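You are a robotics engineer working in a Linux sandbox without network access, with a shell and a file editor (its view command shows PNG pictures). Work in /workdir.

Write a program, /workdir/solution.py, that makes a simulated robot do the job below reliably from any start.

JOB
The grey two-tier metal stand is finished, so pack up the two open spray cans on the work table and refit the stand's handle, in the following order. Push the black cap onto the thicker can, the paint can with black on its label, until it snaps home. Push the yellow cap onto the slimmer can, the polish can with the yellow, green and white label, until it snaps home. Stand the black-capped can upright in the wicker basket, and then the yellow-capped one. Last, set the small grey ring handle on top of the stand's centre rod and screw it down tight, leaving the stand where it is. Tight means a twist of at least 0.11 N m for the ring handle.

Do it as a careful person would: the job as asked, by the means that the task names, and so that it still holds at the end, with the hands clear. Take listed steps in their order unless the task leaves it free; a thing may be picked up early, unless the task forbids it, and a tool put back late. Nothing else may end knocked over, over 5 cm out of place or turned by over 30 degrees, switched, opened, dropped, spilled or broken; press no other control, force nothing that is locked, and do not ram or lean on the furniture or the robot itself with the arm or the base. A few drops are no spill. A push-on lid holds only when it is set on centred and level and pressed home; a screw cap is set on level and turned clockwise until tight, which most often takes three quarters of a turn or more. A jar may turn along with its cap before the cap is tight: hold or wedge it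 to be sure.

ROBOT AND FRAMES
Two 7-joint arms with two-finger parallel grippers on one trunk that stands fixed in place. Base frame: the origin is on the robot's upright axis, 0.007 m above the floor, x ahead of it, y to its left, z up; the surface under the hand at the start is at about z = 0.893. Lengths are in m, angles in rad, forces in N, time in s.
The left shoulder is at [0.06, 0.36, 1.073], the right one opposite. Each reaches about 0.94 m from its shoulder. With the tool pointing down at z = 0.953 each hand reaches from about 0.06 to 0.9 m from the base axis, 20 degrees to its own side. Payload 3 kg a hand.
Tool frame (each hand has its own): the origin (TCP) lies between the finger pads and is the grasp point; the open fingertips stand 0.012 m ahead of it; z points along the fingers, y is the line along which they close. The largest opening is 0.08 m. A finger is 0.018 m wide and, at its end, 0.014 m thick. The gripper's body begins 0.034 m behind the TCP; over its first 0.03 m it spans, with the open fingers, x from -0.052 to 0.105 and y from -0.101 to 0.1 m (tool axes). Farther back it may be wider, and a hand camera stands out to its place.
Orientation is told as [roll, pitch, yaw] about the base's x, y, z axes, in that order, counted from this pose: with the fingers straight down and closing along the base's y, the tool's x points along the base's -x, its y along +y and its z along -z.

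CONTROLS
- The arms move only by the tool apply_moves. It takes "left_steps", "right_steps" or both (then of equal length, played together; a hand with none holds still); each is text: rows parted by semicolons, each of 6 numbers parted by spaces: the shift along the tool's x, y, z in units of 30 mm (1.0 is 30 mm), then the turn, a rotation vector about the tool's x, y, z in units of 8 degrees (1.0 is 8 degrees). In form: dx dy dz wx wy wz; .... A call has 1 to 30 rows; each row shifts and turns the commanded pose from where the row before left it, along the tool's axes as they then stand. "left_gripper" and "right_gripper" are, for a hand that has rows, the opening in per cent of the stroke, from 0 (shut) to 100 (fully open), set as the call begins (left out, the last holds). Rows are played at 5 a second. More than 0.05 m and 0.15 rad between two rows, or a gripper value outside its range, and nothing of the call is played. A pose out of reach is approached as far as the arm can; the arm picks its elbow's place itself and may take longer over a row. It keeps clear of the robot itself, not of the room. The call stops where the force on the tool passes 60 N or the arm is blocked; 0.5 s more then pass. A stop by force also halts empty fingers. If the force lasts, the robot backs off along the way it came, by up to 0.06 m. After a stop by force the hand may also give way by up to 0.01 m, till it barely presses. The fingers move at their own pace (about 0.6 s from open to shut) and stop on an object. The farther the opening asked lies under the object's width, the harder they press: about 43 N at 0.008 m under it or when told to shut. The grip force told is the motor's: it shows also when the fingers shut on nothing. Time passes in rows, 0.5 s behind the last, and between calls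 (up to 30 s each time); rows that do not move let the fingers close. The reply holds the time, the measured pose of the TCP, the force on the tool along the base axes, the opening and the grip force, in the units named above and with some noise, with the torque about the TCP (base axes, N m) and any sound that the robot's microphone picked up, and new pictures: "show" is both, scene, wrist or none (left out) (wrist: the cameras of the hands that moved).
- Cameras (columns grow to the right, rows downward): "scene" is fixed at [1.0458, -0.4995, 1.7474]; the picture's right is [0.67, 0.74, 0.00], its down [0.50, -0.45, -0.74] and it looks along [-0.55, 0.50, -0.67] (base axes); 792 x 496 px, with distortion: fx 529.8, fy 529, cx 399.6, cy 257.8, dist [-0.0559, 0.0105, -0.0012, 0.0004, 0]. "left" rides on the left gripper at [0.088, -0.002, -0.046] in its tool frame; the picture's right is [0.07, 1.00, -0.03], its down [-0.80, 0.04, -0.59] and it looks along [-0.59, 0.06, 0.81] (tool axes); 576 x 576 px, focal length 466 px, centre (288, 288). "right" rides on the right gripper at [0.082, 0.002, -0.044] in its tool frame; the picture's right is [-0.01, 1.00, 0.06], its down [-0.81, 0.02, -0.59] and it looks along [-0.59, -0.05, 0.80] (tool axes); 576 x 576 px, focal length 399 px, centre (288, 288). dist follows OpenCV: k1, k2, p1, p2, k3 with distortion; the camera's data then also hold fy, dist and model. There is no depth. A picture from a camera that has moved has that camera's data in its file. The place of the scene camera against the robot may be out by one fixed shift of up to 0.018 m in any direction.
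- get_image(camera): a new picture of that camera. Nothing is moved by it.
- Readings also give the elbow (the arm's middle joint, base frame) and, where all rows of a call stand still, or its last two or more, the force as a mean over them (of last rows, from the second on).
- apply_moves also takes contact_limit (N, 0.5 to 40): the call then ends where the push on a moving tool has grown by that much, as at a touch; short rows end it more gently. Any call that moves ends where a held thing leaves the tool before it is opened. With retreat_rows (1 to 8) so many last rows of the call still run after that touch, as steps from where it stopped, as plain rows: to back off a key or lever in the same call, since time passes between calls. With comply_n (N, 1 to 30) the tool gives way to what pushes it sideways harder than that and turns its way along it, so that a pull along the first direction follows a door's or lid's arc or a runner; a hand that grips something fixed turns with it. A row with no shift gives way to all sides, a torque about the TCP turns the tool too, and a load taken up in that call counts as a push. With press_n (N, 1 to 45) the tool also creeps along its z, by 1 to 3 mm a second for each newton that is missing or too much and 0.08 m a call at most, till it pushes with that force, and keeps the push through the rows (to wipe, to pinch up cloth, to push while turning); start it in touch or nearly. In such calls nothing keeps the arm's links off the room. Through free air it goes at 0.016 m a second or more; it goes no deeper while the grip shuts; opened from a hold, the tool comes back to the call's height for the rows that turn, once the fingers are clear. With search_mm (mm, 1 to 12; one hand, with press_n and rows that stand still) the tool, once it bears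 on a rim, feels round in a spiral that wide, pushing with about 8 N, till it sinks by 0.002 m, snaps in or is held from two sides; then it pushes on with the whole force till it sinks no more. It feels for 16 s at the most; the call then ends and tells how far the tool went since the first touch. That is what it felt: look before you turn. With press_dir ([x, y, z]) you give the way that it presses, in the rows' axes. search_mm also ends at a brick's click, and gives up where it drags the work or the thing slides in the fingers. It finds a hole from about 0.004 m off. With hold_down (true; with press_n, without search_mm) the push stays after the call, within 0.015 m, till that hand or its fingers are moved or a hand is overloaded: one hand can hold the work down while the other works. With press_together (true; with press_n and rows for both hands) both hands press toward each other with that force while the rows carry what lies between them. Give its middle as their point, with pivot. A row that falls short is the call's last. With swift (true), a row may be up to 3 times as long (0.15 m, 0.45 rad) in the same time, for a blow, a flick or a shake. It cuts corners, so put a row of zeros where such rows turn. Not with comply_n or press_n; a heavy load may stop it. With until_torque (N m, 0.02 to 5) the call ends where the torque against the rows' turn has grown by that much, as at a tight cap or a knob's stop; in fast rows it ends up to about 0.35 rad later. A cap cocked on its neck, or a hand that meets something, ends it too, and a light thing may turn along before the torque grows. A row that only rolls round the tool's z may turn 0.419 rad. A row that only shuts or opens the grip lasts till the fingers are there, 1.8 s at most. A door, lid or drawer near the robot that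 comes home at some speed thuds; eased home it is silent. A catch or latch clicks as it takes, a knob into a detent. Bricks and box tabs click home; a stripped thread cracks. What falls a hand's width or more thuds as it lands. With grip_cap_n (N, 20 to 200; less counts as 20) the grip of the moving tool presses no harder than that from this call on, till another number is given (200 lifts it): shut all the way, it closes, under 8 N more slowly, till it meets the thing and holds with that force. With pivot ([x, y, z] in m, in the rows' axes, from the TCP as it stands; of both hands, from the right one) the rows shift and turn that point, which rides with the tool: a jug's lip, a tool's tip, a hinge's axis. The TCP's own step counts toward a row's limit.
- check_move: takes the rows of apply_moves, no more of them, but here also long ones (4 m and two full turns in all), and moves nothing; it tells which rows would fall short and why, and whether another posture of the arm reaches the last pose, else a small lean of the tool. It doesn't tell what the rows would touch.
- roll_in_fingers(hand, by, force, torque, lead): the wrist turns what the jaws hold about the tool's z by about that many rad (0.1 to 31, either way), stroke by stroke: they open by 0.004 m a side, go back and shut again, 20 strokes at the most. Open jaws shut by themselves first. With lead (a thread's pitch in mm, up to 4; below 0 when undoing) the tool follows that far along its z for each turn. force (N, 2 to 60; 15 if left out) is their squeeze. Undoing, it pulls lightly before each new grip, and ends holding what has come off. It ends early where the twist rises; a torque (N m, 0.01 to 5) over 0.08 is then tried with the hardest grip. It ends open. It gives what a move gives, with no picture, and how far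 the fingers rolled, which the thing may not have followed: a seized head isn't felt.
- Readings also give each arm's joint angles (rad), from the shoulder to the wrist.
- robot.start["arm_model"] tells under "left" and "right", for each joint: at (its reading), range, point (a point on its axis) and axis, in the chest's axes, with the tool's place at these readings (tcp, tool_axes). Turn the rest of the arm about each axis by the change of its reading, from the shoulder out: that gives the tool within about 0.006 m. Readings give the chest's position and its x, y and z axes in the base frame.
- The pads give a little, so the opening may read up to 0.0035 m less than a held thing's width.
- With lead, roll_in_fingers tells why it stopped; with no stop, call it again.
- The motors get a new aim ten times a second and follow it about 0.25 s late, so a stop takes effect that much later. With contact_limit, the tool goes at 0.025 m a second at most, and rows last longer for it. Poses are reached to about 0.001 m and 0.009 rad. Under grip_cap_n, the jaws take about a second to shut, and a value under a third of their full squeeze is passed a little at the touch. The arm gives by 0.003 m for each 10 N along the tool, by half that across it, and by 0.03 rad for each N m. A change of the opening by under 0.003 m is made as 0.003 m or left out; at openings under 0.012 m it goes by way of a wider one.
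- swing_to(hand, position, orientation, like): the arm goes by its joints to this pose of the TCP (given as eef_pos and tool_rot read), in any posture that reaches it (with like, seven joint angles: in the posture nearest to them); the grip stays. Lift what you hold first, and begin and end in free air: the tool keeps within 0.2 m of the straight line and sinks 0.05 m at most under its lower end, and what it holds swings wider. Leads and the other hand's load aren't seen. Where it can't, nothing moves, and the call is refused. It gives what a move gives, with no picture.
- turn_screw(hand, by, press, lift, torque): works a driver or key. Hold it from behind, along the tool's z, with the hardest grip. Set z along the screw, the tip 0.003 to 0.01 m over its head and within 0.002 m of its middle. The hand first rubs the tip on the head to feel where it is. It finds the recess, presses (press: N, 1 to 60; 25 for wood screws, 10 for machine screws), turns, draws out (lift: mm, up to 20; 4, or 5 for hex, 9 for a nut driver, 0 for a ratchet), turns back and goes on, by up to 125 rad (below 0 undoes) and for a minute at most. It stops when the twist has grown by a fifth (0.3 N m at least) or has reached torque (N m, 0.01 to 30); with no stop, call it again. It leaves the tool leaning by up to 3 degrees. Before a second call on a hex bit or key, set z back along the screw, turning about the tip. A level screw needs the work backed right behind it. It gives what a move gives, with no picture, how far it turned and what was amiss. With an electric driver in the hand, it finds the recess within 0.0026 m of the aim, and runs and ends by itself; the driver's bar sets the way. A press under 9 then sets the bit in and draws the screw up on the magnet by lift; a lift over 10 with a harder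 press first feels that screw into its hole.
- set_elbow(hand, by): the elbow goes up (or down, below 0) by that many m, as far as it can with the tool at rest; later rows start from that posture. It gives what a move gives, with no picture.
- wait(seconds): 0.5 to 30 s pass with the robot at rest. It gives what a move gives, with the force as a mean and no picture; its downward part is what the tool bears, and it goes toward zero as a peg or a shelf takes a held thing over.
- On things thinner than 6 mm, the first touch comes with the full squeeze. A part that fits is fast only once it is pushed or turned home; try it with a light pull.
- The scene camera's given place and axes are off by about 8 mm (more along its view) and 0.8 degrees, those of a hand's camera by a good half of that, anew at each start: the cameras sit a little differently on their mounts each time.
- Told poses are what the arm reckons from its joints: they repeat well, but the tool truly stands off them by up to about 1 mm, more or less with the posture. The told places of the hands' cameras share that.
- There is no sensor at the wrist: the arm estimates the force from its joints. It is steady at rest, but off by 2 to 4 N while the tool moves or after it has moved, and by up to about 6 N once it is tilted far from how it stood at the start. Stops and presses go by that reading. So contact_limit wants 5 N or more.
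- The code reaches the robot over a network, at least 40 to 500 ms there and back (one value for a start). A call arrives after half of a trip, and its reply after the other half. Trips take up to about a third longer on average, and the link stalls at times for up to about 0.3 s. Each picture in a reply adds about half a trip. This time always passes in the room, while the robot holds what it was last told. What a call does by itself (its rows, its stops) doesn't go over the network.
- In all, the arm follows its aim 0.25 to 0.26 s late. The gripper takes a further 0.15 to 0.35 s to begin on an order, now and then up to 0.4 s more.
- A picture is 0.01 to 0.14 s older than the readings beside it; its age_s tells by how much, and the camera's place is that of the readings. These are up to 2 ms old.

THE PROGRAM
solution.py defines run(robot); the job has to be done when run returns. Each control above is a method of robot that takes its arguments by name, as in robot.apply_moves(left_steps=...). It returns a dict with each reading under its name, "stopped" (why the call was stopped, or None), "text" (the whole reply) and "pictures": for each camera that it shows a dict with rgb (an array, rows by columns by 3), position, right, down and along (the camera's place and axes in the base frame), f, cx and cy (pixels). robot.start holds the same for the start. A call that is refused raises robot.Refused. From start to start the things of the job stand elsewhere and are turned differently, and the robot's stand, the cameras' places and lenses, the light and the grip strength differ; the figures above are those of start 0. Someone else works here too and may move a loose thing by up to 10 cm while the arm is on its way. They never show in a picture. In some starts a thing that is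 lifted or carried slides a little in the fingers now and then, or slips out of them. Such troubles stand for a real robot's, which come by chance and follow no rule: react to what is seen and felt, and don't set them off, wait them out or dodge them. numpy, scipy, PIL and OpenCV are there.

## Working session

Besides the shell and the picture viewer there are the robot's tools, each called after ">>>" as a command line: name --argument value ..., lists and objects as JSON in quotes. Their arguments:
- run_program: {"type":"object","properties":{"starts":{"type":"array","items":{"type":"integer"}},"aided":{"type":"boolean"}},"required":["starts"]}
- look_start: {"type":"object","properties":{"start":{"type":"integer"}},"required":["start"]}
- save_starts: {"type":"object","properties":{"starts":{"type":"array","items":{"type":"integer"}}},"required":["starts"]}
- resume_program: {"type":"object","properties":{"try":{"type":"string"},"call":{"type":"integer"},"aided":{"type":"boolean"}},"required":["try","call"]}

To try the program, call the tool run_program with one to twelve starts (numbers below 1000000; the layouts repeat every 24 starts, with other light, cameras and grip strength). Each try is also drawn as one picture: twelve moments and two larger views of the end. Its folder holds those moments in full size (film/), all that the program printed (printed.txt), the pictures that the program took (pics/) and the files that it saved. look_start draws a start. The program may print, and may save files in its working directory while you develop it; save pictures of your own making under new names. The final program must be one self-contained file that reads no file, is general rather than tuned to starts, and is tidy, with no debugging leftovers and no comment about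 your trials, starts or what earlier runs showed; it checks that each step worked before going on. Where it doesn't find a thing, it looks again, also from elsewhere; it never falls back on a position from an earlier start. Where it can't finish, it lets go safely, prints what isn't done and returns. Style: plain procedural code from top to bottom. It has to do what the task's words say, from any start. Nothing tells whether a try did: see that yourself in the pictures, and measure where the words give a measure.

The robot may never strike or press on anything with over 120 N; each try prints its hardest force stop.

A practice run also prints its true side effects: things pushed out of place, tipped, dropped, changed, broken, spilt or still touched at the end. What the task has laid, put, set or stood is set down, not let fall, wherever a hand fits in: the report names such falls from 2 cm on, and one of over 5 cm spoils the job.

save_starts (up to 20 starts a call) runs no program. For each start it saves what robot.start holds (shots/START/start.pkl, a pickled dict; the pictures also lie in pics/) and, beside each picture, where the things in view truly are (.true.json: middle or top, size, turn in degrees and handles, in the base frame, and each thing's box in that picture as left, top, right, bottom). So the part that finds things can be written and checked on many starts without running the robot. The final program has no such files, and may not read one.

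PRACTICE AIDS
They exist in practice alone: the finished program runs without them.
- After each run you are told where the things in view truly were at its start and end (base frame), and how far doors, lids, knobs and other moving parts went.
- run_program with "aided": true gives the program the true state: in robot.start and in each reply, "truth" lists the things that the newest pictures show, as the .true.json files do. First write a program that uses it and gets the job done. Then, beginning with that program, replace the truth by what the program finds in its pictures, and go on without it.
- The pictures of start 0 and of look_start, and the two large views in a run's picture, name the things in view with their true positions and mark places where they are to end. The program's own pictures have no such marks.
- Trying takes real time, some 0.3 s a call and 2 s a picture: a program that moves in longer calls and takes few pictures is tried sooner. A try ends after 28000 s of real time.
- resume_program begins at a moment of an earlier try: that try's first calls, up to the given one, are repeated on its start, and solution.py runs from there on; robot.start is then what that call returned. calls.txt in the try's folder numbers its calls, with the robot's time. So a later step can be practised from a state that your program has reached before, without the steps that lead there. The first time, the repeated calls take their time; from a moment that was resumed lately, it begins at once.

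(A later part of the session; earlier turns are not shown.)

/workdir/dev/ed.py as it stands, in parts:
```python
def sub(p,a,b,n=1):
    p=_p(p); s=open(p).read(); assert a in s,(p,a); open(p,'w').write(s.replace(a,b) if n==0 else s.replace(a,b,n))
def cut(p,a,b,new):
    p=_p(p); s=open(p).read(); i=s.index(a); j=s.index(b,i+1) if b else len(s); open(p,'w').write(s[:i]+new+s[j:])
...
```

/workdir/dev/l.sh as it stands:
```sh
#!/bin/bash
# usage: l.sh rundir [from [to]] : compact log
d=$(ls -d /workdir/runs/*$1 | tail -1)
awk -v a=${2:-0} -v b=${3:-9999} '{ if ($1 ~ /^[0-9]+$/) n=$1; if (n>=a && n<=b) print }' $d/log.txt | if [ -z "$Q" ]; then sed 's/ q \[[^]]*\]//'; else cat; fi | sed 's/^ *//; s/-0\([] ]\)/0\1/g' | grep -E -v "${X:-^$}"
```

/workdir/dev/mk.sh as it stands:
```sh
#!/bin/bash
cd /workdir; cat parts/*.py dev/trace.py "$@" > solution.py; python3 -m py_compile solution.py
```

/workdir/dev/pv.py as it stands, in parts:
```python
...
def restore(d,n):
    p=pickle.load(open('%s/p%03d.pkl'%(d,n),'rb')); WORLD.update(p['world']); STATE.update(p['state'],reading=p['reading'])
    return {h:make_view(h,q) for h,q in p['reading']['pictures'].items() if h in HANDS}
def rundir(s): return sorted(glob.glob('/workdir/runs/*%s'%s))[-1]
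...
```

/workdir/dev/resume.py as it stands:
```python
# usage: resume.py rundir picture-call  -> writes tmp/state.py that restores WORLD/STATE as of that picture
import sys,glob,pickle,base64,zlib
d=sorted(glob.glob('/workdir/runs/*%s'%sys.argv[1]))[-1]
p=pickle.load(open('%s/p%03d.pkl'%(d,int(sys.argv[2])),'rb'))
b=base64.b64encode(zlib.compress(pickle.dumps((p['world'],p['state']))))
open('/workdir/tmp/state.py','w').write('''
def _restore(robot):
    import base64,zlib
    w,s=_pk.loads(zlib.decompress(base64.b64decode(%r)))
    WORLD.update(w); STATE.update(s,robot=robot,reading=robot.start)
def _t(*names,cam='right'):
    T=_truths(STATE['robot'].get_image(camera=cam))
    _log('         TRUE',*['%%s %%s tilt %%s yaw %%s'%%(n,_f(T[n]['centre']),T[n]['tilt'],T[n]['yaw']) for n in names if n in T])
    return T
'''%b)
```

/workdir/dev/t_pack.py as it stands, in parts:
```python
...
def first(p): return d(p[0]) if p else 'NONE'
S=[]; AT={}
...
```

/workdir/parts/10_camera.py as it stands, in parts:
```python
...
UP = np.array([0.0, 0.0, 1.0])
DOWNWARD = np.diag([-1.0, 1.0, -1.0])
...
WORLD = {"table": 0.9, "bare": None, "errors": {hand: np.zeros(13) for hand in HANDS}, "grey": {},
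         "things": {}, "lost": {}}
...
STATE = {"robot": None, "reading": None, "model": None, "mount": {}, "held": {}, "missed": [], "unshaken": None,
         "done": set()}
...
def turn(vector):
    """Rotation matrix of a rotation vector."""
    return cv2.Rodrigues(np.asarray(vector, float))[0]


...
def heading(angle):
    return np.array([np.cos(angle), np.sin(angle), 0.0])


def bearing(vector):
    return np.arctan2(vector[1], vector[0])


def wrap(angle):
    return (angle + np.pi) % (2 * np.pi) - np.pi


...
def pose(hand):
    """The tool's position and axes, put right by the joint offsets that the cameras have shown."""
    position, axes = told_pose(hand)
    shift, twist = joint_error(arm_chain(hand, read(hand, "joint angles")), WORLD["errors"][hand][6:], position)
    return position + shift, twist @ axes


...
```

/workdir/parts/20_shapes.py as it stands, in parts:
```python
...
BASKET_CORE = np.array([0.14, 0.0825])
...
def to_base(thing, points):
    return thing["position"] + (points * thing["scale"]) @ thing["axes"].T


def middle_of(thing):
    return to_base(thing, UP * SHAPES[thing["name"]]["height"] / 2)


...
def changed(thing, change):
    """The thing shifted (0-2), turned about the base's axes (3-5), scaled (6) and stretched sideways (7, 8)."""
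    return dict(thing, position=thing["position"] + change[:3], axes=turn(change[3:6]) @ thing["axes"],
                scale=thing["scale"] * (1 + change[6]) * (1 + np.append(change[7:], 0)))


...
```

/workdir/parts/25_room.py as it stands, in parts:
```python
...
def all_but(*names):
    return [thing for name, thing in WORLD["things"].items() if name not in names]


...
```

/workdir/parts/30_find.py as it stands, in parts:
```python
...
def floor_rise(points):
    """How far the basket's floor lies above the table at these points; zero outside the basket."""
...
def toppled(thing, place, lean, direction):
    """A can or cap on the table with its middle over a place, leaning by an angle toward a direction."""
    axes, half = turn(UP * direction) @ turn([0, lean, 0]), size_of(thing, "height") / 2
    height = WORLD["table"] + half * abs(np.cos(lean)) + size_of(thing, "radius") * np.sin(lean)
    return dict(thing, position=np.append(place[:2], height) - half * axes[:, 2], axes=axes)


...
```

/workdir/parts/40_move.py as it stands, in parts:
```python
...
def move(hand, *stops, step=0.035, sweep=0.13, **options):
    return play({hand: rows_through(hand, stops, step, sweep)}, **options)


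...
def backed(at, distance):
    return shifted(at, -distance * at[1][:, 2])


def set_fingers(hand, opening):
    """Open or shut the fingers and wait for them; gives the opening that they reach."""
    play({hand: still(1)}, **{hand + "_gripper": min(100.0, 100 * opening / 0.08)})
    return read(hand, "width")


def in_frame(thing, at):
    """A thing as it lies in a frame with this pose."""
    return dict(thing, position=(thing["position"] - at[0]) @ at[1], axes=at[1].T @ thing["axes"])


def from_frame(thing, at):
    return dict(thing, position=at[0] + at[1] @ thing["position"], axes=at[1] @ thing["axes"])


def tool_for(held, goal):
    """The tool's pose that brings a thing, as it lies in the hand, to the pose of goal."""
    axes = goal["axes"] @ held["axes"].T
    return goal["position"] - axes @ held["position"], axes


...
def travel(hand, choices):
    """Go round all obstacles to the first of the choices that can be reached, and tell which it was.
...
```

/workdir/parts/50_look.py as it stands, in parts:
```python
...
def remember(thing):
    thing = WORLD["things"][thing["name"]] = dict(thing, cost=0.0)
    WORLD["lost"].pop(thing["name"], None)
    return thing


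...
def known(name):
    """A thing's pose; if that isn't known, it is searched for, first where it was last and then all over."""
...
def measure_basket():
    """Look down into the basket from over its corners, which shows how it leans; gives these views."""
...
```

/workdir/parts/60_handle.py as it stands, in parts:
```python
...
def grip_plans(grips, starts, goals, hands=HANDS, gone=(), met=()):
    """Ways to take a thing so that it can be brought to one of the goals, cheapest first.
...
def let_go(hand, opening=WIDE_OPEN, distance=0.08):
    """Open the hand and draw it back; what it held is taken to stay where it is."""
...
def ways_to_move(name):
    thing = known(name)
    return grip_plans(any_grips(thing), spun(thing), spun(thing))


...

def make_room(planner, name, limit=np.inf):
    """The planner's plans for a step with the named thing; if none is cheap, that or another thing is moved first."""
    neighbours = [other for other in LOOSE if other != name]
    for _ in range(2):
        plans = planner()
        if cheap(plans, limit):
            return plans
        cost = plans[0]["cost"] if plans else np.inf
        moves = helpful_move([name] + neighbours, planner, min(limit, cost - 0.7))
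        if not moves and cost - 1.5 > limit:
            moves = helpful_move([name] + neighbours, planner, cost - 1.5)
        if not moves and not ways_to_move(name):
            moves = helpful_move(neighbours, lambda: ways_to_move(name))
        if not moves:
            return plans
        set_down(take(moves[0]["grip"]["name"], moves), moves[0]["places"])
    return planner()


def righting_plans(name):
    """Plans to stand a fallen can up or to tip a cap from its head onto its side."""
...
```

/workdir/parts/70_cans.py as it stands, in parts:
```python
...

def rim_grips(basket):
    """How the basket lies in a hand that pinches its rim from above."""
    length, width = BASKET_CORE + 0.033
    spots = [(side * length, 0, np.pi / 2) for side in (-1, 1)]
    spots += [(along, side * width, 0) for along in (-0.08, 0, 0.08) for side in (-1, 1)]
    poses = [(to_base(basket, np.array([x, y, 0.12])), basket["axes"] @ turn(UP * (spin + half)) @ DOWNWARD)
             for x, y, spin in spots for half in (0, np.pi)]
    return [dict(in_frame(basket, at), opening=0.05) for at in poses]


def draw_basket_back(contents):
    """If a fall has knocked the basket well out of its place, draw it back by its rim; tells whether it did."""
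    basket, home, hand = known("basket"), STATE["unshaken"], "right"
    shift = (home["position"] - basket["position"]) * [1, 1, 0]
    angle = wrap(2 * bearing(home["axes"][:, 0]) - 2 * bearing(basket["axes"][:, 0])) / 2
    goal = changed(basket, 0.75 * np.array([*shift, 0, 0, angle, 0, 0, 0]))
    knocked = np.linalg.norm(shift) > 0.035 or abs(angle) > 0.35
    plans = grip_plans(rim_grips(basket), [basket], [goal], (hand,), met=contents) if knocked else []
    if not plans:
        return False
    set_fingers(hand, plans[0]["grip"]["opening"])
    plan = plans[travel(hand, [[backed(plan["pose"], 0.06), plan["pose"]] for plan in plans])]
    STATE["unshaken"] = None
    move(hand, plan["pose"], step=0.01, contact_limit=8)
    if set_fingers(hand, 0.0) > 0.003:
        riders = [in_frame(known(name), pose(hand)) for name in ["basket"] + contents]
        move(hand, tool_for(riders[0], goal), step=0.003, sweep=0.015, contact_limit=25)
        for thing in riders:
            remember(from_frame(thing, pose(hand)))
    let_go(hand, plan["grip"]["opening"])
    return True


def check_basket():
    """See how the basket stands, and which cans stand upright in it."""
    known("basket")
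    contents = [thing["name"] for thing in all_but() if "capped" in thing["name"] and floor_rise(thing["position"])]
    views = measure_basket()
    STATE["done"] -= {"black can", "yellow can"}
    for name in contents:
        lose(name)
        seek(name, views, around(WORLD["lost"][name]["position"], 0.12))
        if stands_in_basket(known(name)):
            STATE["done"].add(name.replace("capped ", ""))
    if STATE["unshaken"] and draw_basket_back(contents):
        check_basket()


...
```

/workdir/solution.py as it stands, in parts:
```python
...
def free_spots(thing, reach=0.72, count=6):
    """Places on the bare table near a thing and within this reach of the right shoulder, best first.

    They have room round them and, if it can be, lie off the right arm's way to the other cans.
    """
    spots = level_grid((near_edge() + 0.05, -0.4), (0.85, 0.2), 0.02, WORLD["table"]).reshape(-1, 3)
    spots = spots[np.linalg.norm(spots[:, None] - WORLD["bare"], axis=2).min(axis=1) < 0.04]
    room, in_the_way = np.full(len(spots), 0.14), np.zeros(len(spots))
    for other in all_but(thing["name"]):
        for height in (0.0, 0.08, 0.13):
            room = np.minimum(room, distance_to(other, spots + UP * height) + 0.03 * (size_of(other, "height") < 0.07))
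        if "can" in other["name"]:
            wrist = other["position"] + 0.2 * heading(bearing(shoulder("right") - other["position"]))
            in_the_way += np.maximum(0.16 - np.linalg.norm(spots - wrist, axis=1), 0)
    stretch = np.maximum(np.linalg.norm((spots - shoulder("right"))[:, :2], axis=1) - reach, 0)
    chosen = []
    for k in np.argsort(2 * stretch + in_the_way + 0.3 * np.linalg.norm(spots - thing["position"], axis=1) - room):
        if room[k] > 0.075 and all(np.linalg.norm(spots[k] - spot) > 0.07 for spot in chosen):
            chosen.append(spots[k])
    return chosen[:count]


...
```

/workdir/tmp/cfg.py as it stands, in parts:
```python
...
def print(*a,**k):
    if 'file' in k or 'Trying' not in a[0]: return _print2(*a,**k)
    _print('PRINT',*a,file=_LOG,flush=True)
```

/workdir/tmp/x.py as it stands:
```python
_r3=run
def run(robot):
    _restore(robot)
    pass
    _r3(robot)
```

```bash
cd /workdir/dev; cat ed.py; cat rs.sh; cat > e_.py <<'E'
from ed import *
cut(70,'def rim_grips(basket):','def check_basket():','''def draw_basket_back():
    """Draw the basket back if it has come well out of its place since something fell; tells whether it did."""
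    basket, home = known("basket"), STATE["unshaken"]
    shift = (home["position"] - basket["position"]) * [1, 1, 0]
    angle = wrap(2 * bearing(home["axes"][:, 0]) - 2 * bearing(basket["axes"][:, 0])) / 2
    knocked = np.linalg.norm(shift) > 0.035 or abs(angle) > 0.35
    if knocked and draw_basket(changed(basket, 0.75 * np.array([*shift, 0, 0, angle, 0, 0, 0]))):
        STATE["unshaken"] = None
    return not STATE["unshaken"]


''')
sub(70,'''    contents = [thing["name"] for thing in all_but() if "capped" in thing["name"] and floor_rise(thing["position"])]
    views = measure_basket()
''','''    contents, views = basket_contents(), measure_basket()
''')
sub(70,'draw_basket_back(contents):','draw_basket_back():')
sub(60,'def make_room(planner','''def basket_contents():
    return [thing["name"] for thing in all_but() if "capped" in thing["name"] and floor_rise(thing["position"])]


def rim_grips(basket):
    """How the basket lies in a hand that pinches its rim from above."""
    length, width = BASKET_CORE + 0.033
    spots = [(side * length, 0, np.pi / 2) for side in (-1, 1)]
    spots += [(along, side * width, 0) for along in (-0.08, 0, 0.08) for side in (-1, 1)]
    poses = [(to_base(basket, np.array([x, y, 0.12])), basket["axes"] @ turn(UP * (spin + half)) @ DOWNWARD)
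             for x, y, spin in spots for half in (0, np.pi)]
    return [dict(in_frame(basket, at), opening=0.05) for at in poses]


def draw_basket(goal):
    """Draw the basket to a goal by its rim, with what stands in it; tells whether that could be tried."""
    basket, contents, hand = known("basket"), basket_contents(), "right"
    plans = grip_plans(rim_grips(basket), [basket], [goal], (hand,), met=contents)
    if not plans:
        return False
    set_fingers(hand, plans[0]["grip"]["opening"])
    plan = plans[travel(hand, [[backed(plan["pose"], 0.06), plan["pose"]] for plan in plans])]
    basket["fresh"] = False
    move(hand, plan["pose"], step=0.01, contact_limit=8)
    if set_fingers(hand, 0.0) > 0.003:
        riders = [in_frame(known(name), pose(hand)) for name in ["basket"] + contents]
        move(hand, tool_for(riders[0], goal), step=0.003, sweep=0.015, contact_limit=25)
        for thing in riders:
            remember(from_frame(thing, pose(hand)))
    let_go(hand, plan["grip"]["opening"])
    return True


def draw_basket_off(name):
    """Draw the basket off a thing that has fallen too close beside it for the open hand; tells whether it did."""
    basket, middle = known("basket"), middle_of(known(name))
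    if not STATE["unshaken"] or floor_rise(middle):
        return False
    for shift in np.outer((0.06, 0.085, 0.11), heading(bearing(basket["position"] - middle))):
        goal = remember(dict(basket, position=basket["position"] + shift))
        helps = ways_to_move(name)
        remember(basket)
        if helps:
            return draw_basket(goal)
    return False


def make_room(planner''')
sub(60,'''lambda: ways_to_move(name))
''','''lambda: ways_to_move(name))
            if not moves and not plans and draw_basket_off(name):
                continue
''')
E
python e_.py; cd ..; python dev/lint.py; cd dev; cat > t_off.py <<'E'
from t_pack import *
from pv import restore,rundir
import time
dd=rundir('064_start228'); restore(dd,365); n='yellow capped can'; can=remember(WORLD['lost'][n]); b=known('basket')
print('unshaken', STATE['unshaken'] and STATE['unshaken']['position']); STATE['unshaken']=STATE['unshaken'] or b
def fake(goal):
    P=grip_plans(rim_grips(known('basket')),[known('basket')],[goal],('right',),met=basket_contents())
    S.append('basket%s %d'%((goal['position']-b['position']).round(2)[:2],len(P))); remember(goal); return bool(P)
data.draw_basket=fake
rng=np.random.default_rng(0)
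for k in range(14):
    remember(b); S.clear()
    side=np.sign(b['axes'][1,0]); mid=to_base(b,np.array([side*(0.14+0.028+0.028+rng.uniform(0,0.05)),rng.uniform(-.1,.1),0]))
    remember(toppled(can,mid,np.pi/2,bearing(b['axes'][:,1])+np.pi*rng.integers(2)+rng.uniform(-.1,.1)) if k else can)
    t=time.time(); P=make_room(lambda: righting_plans(n), n, 4.0); print(k,' '.join(S),'|',first(P),'%.0fs'%(time.time()-t))
E
python t_off.py
```

```text
def sub(p,a,b,n=1):
    p=_p(p); s=open(p).read(); assert a in s,(p,a); open(p,'w').write(s.replace(a,b) if n==0 else s.replace(a,b,n))
def cut(p,a,b,new):
    p=_p(p); s=open(p).read(); i=s.index(a); j=s.index(b,i+1) if b else len(s); open(p,'w').write(s[:i]+new+s[j:])
def _p(p):
    import glob
    return glob.glob('/workdir/parts/%s_*.py'%p)[0] if isinstance(p,int) else p
#!/bin/bash
# usage: rs.sh run picturecall [python statement run after restoring] : builds a resume program
cd /workdir; python3 dev/resume.py $1 $2
printf '_r3=run\ndef run(robot):\n    _restore(robot)\n    %s\n    _r3(robot)\n' "${3:-pass}" > tmp/x.py
dev/mk.sh tmp/state.py tmp/x.py
unused run
unshaken [ 0.5794 -0.5878  0.9078]
0 basket[-0.04 -0.07] 11 | r c1.4 t21 7s
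1 ycan:r c3.3 t10 ->[ 0.7  -0.25] tw-0.2>0.0 b1.2>0.9 | r c1.0 t-0 4s
2 ycan:l c4.0 t-31 ->[ 0.37 -0.26] tw0.4>0.7 b0.5>0.8 | l c1.0 t0 8s
3 ycan:l c3.5 t-30 ->[ 0.37 -0.26] tw0.6>0.7 b0.7>0.8 | l c1.0 t0 8s
4 ycan:l c5.7 t30 ->[ 0.83 -0.34] tw0.5>0.4 b0.7>0.6 | r c1.2 t0 5s
5 basket[-0.02 -0.06] 11 | r c1.8 t-20 7s
6 basket[-0.04 -0.05] 11 ycan:r c2.5 t-10 ->[ 0.82 -0.29] tw-0.2>0.0 b1.1>1.1 | r c1.0 t-0 12s
7 basket[-0.01 -0.06] 11 | r c1.5 t22 8s
8 ycan:l c4.2 t-31 ->[ 0.83 -0.34] tw0.6>0.4 b0.9>0.6 | r c1.2 t0 5s
9 basket[-0.02 -0.06] 11 | r c1.5 t22 8s
10 basket[-0.03 -0.05] 11 | r c2.7 t-20 7s
11 ycan:l c2.6 t10 ->[ 0.36 -0.21] tw-0.2>-0.0 b1.1>0.9 | r c0.8 t14 8s
12 basket[-0.01 -0.06] 11 ycan:r c4.5 t-31 ->[ 0.78 -0.45] tw-0.8>-0.8 b0.3>0.7 | r c1.3 t0 12s
13 ycan:l c4.0 t-31 ->[ 0.83 -0.34] tw0.4>0.4 b0.5>0.6 | r c1.2 t0 5s
```

```bash
cd /workdir/dev; cat > e_.py <<'E'
from ed import *
sub(60,'''    for other in all_but(thing["name"]):
        for height in (0.0, 0.08, 0.13):''','''    for other in filter(None, all_but(thing["name"]) + [STATE["unshaken"]]):
        for height in (0.0, 0.08, 0.13):''')
E
python e_.py; cd ..; dev/rs.sh 064_start228 224; wc -l solution.py
```

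```text
2410 solution.py
```

>>> resume_program --try "064_start228" --call 224

```text
start 228: the program ran to its end; ended at 1526 s after 428 calls; force stops 0; side effects: none; picture: runs/065_start228/film.png
truly, at the start (base frame, m): spray can middle [0.881, -0.223, 0.976], turned 12.0 degrees; furniture polish can middle [0.687, 0.069, 0.989], turned 179.0 degrees; wicker basket top [0.58, -0.586, 0.916], turned 73.0 degrees; two-tier stand middle [0.687, 0.245, 1.041], turned -9.0 degrees; lid middle [0.475, 0.039, 0.917], turned 97.0 degrees; lid middle [0.519, -0.158, 0.915], turned 50.0 degrees; ring handle middle [0.5, 0.151, 0.897], turned 31.0 degrees
truly, at the end (base frame, m): spray can middle [0.677, -0.559, 0.989], turned -20.0 degrees; furniture polish can middle [0.59, -0.575, 1.014], turned 69.0 degrees; wicker basket top [0.577, -0.612, 0.917], turned 75.0 degrees; two-tier stand middle [0.685, 0.241, 1.041], turned -10.0 degrees; lid middle [0.602, -0.574, 1.106], turned -14.0 degrees; ring handle middle [0.685, 0.241, 1.226], turned 134.0 degrees
Trying again, since the black capped can did not come to rest where it should.
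Trying again, since the black cap has come off its can.
Trying again, since the ring slipped out of the fingers.
Trying again, since the ring slipped out of the fingers.
```

```bash
cd /workdir; cat runs/065_start228/printed.txt | tail; dev/l.sh 065_start228 | cut -c1-200 | head -150
```

```text
Trying again, since the black capped can did not come to rest where it should.
Trying again, since the black cap has come off its can.
Trying again, since the ring slipped out of the fingers.
Trying again, since the ring slipped out of the fingers.
2 t533 go<go_by_stages<travel r [434 -256 1279] [-2 2 -51] F [1 -2 -2] Tz-0.01 w79.6
3 t534 look<look_round<known r [434 -256 1279] [-2 2 -51] F [0 -1 -2] Tz-0.01 w79.6
4 t536 raise_elbow<travel<point_camera r [434 -256 1279] [-2 2 -51] F [0 -1 -2] Tz-0.04 w79.6 right hand out of reach, approached as far as the arm can: row 1
6 t538 go<go_by_stages<travel r [434 -407 1267] [4 11 -17] F [2 -4 0] Tz-0.02 w79.6
7 t539 look<look_round<known r [434 -407 1268] [4 11 -17] F [2 -3 0] Tz-0.01 w79.6
9 t542 go<go_by_stages<travel r [404 -541 1334] [-2 6 40] F [-1 0 -2] Tz-0.03 w79.6
10 t543 look<look_round<known r [404 -541 1334] [-2 6 40] F [-1 0 -2] Tz-0.02 w79.6
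remember: yellow capped can [577 -380 918] m0.79 s0.995  
remember: basket [549 -639 908] m1.00 s0.986  
remember: basket [579 -587 908] m1.00 s0.986  
remember: basket [537 -661 908] m1.00 s0.986  
remember: basket [579 -587 908] m1.00 s0.986  
11 t569 set_fingers<draw_basket<draw_basket_off r [404 -541 1334] [-2 6 40] F [-1 0 -2] Tz-0.02 w49.7
12 t570 raise_elbow<travel<draw_basket r [404 -540 1334] [-2 6 40] F [-1 -2 -2] Tz-0.07 w49.7 right hand out of reach, approached as far as the arm can: row 1
14 t572 go<go_by_stages<travel r [501 -466 1084] [3 5 73] F [0 -4 -2] Tz-0.11 w49.7
15 t576 draw_basket<draw_basket_off<make_room r [496 -470 1025] [2 5 72] F [-2 -2 -1] Tz0.01 w49.7
16 t577 set_fingers<draw_basket<draw_basket_off r [497 -470 1026] [1 5 72] F [2 0 2] Tz0.26 w9.4
17 t584 draw_basket<draw_basket_off<make_room r [456 -543 1031] [0 5 73] F [4 3 12] Tz0.57 w9.4
remember: basket [541 -660 916] m1.00 s0.986  
remember: black capped can [601 -609 915] m0.81 s0.949  
18 t586 set_fingers<let_go<draw_basket r [457 -544 1036] [-1 5 74] F [-1 -3 -1] Tz-0.06 w50.4 right hand out of reach, approached as far as the arm can: row 1 (row 1: the arm can't take that pose from
19 t588 let_go<draw_basket<draw_basket_off r [454 -544 1044] [-1 5 74] F [0 -3 -1] Tz0.00 w50.4
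20 t590 let_go<draw_basket<draw_basket_off r [454 -538 1105] [-1 5 74] F [-1 -4 -2] Tz0.16 w50.4
take yellow capped can r c1.3 t16 r c1.4 t13
21 t592 set_fingers<take<take r [454 -538 1104] [-1 5 74] F [-1 -4 -1] Tz0.16 w79.9
23 t597 go<go_by_stages<travel r [698 -388 999] [13 -10 166] F [-1 -3 -3] Tz-0.16 w79.9
24 t598 look<take<take r [698 -388 999] [13 -10 166] F [0 -3 -3] Tz-0.18 w79.9
remember: yellow capped can [574 -379 918] m0.97 s0.995  
25 t599 go<take<take r [692 -388 986] [13 -10 165] F [-1 -2 -3] Tz-0.10 w79.9
26 t602 take<take<turn_up r [677 -402 918] [13 -10 166] F [-1 -2 -1] Tz0.04 w79.9
27 t604 set_fingers<take<take r [677 -402 918] [13 -10 166] F [-1 -1 -1] Tz0.06 w56.9
28 t606 go<take<take r [672 -401 933] [13 -10 166] F [0 -3 -4] Tz-0.04 w56.9
30 t612 go<go_by_stages<travel r [618 -286 1012] [43 41 121] F [-2 -2 -7] Tz0.06 w56.9
31 t617 go<go_by_stages<travel r [603 -259 1015] [-1 80 69] F [-2 -2 -6] Tz0.20 w56.9
32 t618 touch_down<set_down<turn_up r [602 -260 1008] [0 80 70] F [0 -1 -4] Tz0.05 w56.9
33 t620 touch_down<set_down<turn_up r [603 -260 994] [2 80 72] F [-1 -4 -7] Tz-0.02 w56.9 STOP 10 (right hand): touch
34 t622 check_load<touch_down<set_down r [603 -259 994] [0 80 70] F [1 -4 -3] Tz-0.09 w56.9
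remember: yellow capped can [602 -260 890] m-1.00 s0.995  
35 t623 set_fingers<let_go<set_down r [603 -259 994] [0 80 70] F [0 -4 -3] Tz-0.07 w79.9
36 t624 let_go<set_down<turn_up r [609 -241 997] [0 80 70] F [-1 -3 -2] Tz-0.11 w79.9
37 t626 let_go<set_down<turn_up r [629 -185 1007] [0 80 70] F [-1 -4 -3] Tz0.01 w79.9
remember: yellow capped can [602 -260 891] m-1.00 s0.995  
38 t626 look<set_down<turn_up r [630 -186 1007] [0 80 70] F [0 -4 -3] Tz-0.10 w79.9
remember: yellow capped can [602 -259 891] m0.77 s0.995  
route:  (3.2s)
40 t636 go<go_by_stages<travel r [540 -142 1214] [-36 29 7] F [-1 -2 -2] Tz-0.06 w79.9
41 t643 go<go_by_stages<travel r [496 -570 1303] [-4 12 -52] F [1 -3 1] Tz-0.01 w79.9
42 t644 look<measure_basket<check_basket r [496 -570 1303] [-4 12 -53] F [1 -4 1] Tz-0.06 w79.9
44 t647 go<go_by_stages<travel r [577 -604 1289] [-4 18 -113] F [-1 -2 -2] Tz0.08 w79.9
45 t648 look<measure_basket<check_basket r [577 -604 1289] [-4 18 -112] F [-1 -2 -2] Tz0.08 w79.9
46 t649 raise_elbow<travel<point_camera r [576 -604 1289] [-4 18 -112] F [-1 -4 -1] Tz0.06 w79.9 right hand out of reach, approached as far as the arm can: row 1
48 t656 go<go_by_stages<travel r [562 -672 1299] [-5 19 48] F [0 -4 -2] Tz-0.10 w79.9
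49 t658 go<go_by_stages<travel r [560 -680 1301] [3 25 72] F [1 -3 -2] Tz0.01 w79.9
50 t659 look<measure_basket<check_basket r [560 -680 1301] [3 25 72] F [1 -3 -2] Tz0.01 w79.9
52 t662 go<go_by_stages<travel r [466 -686 1319] [1 14 11] F [1 -4 -2] Tz-0.14 w79.9
53 t663 look<measure_basket<check_basket r [466 -686 1319] [1 14 11] F [1 -4 -2] Tz-0.16 w79.9
remember: basket [539 -662 909] m1.00 s1.012  
remember: black capped can [628 -617 905] m0.86 s0.949  
54 t665 set_fingers<draw_basket<draw_basket_back r [466 -685 1319] [1 14 11] F [1 -4 -2] Tz-0.15 w50.0
56 t668 go<go_by_stages<travel r [529 -830 1087] [0 12 -15] F [0 -1 -1] Tz-0.01 w50.0
57 t671 draw_basket<draw_basket_back<check_basket r [518 -828 1029] [0 11 -15] F [0 -5 -1] Tz-0.14 w50.0
58 t673 set_fingers<draw_basket<draw_basket_back r [518 -828 1029] [1 11 -15] F [0 -3 1] Tz-0.13 w9.0
59 t678 draw_basket<draw_basket_back<check_basket r [544 -772 1028] [1 10 -17] F [-2 -5 -1] Tz-0.03 w8.6
remember: basket [571 -607 909] m1.00 s1.012  
remember: black capped can [661 -564 905] m0.86 s0.949  
60 t680 set_fingers<let_go<draw_basket r [545 -772 1028] [0 11 -17] F [0 -2 -1] Tz0.06 w49.7
61 t682 let_go<draw_basket<draw_basket_back r [548 -773 1048] [0 11 -17] F [2 -3 -1] Tz-0.05 w49.7
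62 t683 let_go<draw_basket<draw_basket_back r [559 -775 1106] [0 11 -17] F [1 -3 -2] Tz-0.19 w49.7
63 t685 raise_elbow<travel<point_camera r [559 -776 1106] [0 11 -17] F [2 -3 -3] Tz-0.04 w49.7 right hand out of reach, approached as far as the arm can: row 1
65 t688 go<go_by_stages<travel r [542 -535 1320] [-4 14 -52] F [1 -2 -2] Tz-0.07 w49.7
66 t689 look<measure_basket<check_basket r [542 -535 1320] [-4 14 -52] F [2 -1 -3] Tz-0.05 w49.7
68 t692 go<go_by_stages<travel r [617 -570 1277] [-4 19 -112] F [-2 -1 0] Tz-0.01 w49.7
69 t693 look<measure_basket<check_basket r [617 -570 1277] [-4 19 -112] F [-2 -2 0] Tz-0.02 w49.7
71 t700 go<go_by_stages<travel r [602 -637 1271] [-4 17 48] F [0 -3 -2] Tz-0.02 w49.7
72 t701 go<go_by_stages<travel r [600 -646 1270] [3 23 72] F [-1 -3 -2] Tz-0.02 w49.7
73 t702 look<measure_basket<check_basket r [600 -646 1270] [3 23 72] F [0 -3 -2] Tz-0.05 w49.7
75 t706 go<go_by_stages<travel r [510 -651 1317] [2 14 12] F [2 -4 -2] Tz-0.03 w49.7
76 t706 look<measure_basket<check_basket r [510 -651 1317] [2 14 12] F [2 -4 -2] Tz-0.02 w49.7
remember: basket [573 -608 907] m1.00 s1.011  
remember: black capped can [663 -565 904] m0.81 s0.949  
take black capped can r c5.2 t-10 r c5.2 t-10
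77 t725 set_fingers<take<take r [510 -651 1317] [2 14 12] F [2 -4 -2] Tz-0.03 w79.6
79 t728 go<go_by_stages<travel r [705 -577 1153] [8 6 34] F [0 0 -1] Tz0.19 w79.6
80 t729 look<take<take r [705 -578 1154] [8 6 34] F [-1 -3 -1] Tz0.10 w79.6
remember: black capped can [662 -564 904] m0.89 s0.949  
81 t730 go<take<take r [702 -577 1138] [8 6 34] F [1 -1 -1] Tz0.06 w79.6
82 t734 take<take<make_room r [690 -573 1069] [7 6 34] F [0 -2 -1] Tz0.09 w79.6
83 t735 set_fingers<take<take r [690 -573 1069] [8 6 34] F [1 -3 -1] Tz0.09 w62.3
84 t737 go<take<take r [686 -572 1082] [7 6 33] F [1 -2 -7] Tz-0.10 w62.3
86 t744 go<go_by_stages<travel r [762 -340 1088] [0 0 40] F [0 -3 -2] Tz0.18 w62.3 heard: pop
87 t745 touch_down<set_down<make_room r [761 -341 1071] [0 0 40] F [2 -3 -3] Tz0.06 w62.3
88 t749 touch_down<set_down<make_room r [763 -340 1039] [0 0 40] F [1 -3 1] Tz0.02 w62.3
89 t750 rise<set_down<make_room r [763 -340 1044] [0 0 40] F [1 -2 -1] Tz-0.03 w62.3
90 t756 lower_and_let_go<set_down<make_room r [763 -341 917] [0 0 40] F [1 -2 -2] Tz0.00 w62.3 the right forearm leant on something, up to 8 N STOP 28 (right hand): touch
remember: black capped can [763 -341 749] m-1.00 s0.949  
91 t757 set_fingers<let_go<lower_and_let_go r [763 -341 917] [0 0 40] F [0 -2 -2] Tz0.00 w79.9
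92 t759 let_go<lower_and_let_go<set_down r [763 -341 937] [0 0 40] F [2 -3 -1] Tz0.10 w79.9
93 t760 let_go<lower_and_let_go<set_down r [764 -341 996] [0 0 40] F [1 -2 -2] Tz0.06 w79.9
PRINT Trying again, since the black capped can did not come to rest where it should.
94 t764 rise<look_round<known r [763 -339 1220] [0 0 40] F [2 -2 -2] Tz0.15 w79.9
96 t768 go<go_by_stages<travel r [615 -206 1278] [1 2 -48] F [0 -4 -1] Tz0.03 w79.9
97 t769 look<look_round<known r [615 -206 1279] [1 2 -48] F [0 -4 -1] Tz0.06 w79.9
99 t772 go<go_by_stages<travel r [636 -341 1268] [-5 11 7] F [0 -4 -4] Tz0.02 w79.9
100 t773 look<look_round<known r [636 -341 1267] [-5 11 7] F [0 -4 -4] Tz0.03 w79.9
102 t776 go<go_by_stages<travel r [628 -490 1278] [1 2 42] F [0 -3 0] Tz-0.11 w79.9
103 t777 look<look_round<known r [628 -490 1279] [1 2 42] F [-1 -3 -1] Tz-0.12 w79.9
105 t800 go<go_by_stages<travel r [616 -208 1289] [7 -4 -43] F [0 -2 -1] Tz0.14 w79.9
106 t800 look<look_round<known r [616 -209 1289] [7 -4 -43] F [0 -2 -1] Tz0.14 w79.9
108 t804 go<go_by_stages<travel r [633 -350 1281] [-6 1 6] F [-1 -2 -2] Tz-0.02 w79.9
109 t804 look<look_round<known r [633 -349 1281] [-6 1 6] F [-1 -2 -2] Tz-0.03 w79.9
111 t808 go<go_by_stages<travel r [701 -487 1278] [-14 3 61] F [-2 -2 -2] Tz0.17 w79.9
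112 t809 look<look_round<known r [701 -487 1279] [-14 3 61] F [-2 -2 -2] Tz0.15 w79.9
remember: black can [666 -558 905] m0.79 s0.949  
PRINT Trying again, since the black cap has come off its can.
114 t833 go<go_by_stages<travel r [614 -206 1279] [1 2 -48] F [-1 -3 1] Tz0.00 w79.9
115 t833 look<look_round<known r [614 -206 1279] [1 2 -48] F [-2 -3 1] Tz-0.02 w79.9
117 t837 go<go_by_stages<travel r [637 -340 1266] [-5 11 7] F [1 -2 -3] Tz0.01 w79.9
118 t838 look<look_round<known r [637 -340 1266] [-5 11 7] F [1 -2 -3] Tz0.01 w79.9
120 t840 go<go_by_stages<travel r [628 -490 1279] [1 2 42] F [-1 -2 -2] Tz0.13 w79.9
121 t841 look<look_round<known r [628 -490 1279] [1 2 42] F [-1 -2 -2] Tz0.14 w79.9
remember: black cap [763 -340 891] m0.92 s0.949  
take black cap r c0.7 t15 r c0.7 t15
123 t848 go<go_by_stages<travel r [770 -360 999] [0 -15 110] F [-1 -2 1] Tz0.00 w79.9
124 t849 check_posture<travel<take r [770 -361 999] [0 -15 110] F [-1 -2 0] Tz-0.01 w79.9 right hand out of reach, approached as far as the arm can: row 1
125 t850 look<take<take r [770 -361 999] [0 -15 110] F [-1 -2 -1] Tz-0.02 w79.9
remember: black cap [763 -341 891] m1.00 s0.949  
126 t851 go<take<take r [769 -358 983] [0 -15 110] F [-3 -2 -1] Tz0.01 w79.9
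127 t854 take<take<fetch_cap r [763 -342 915] [0 -15 110] F [2 -2 0] Tz0.11 w79.9
128 t856 set_fingers<take<take r [763 -342 915] [0 -15 110] F [1 -2 0] Tz0.11 w61.6
129 t857 go<take<take r [758 -341 929] [0 -15 110] F [2 0 -2] Tz0.15 w61.6
131 t862 go<go_by_stages<travel r [691 -567 1140] [9 -18 91] F [0 -3 -1] Tz-0.04 w61.6
133 t869 go<go_by_stages<travel l [619 -52 1316] [34 -17 -120] F [1 -1 -3] Tz-0.01 w79.9
134 t872 go<go_by_stages<travel l [687 -166 1298] [47 0 -143] F [1 -1 -4] Tz-0.08 w79.9
135 t873 look<watch<set_cap_on r [692 -567 1139] [9 -18 91] F [0 -2 -1] Tz-0.01 w61.6
measure_load: [6.4 0.0 23.8] sup 0 | black cap [688 -566 1115] m-1.00 s0.949  
remember: black can [666 -558 905] m0.78 s0.949  
136 t875 go<set_cap_on<cap_can r [692 -567 1108] [9 -18 91] F [0 -3 -2] Tz-0.11 w61.6
137 t877 touch_down<set_cap_on<cap_can r [692 -568 1081] [9 -18 91] F [0 -2 1] Tz0.03 w61.6
138 t880 touch_down<set_cap_on<cap_can r [692 -568 1067] [10 -18 91] F [2 -2 1] Tz0.05 w61.6 STOP 10 (right hand): touch
139 t881 check_load<touch_down<set_cap_on r [692 -568 1068] [10 -18 91] F [2 -2 0] Tz0.05 w61.6
140 t882 set_fingers<let_go<set_cap_on r [692 -568 1067] [10 -18 91] F [2 -2 -1] Tz0.05 w79.6
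141 t884 let_go<set_cap_on<cap_can r [696 -574 1086] [10 -18 91] F [0 -2 0] Tz-0.03 w79.6
142 t885 let_go<set_cap_on<cap_can r [706 -592 1142] [10 -18 91] F [2 -1 -1] Tz0.13 w79.6
remember: black capped can [666 -558 905] m0.78 s0.949  
143 t886 look<set_cap_on<cap_can r [705 -592 1142] [10 -18 91] F [1 -1 -1] Tz0.09 w79.6
remember: black capped can [666 -558 905] m0.91 s0.949  
144 t888 set_fingers<snap_cap<cap_can r [705 -592 1142] [10 -18 91] F [1 -1 -2] Tz0.10 w0.0
146 t890 go<go_by_stages<travel r [698 -569 1125] [10 0 73] F [0 -4 0] Tz0.04 w0.0
147 t891 touch_down<snap_cap<cap_can r [698 -570 1116] [10 0 73] F [0 -4 -2] Tz-0.16 w0.0
148 t893 touch_down<snap_cap<cap_can r [698 -570 1104] [10 0 73] F [2 -2 0] Tz0.06 w0.0 STOP 8 (right hand): touch
```

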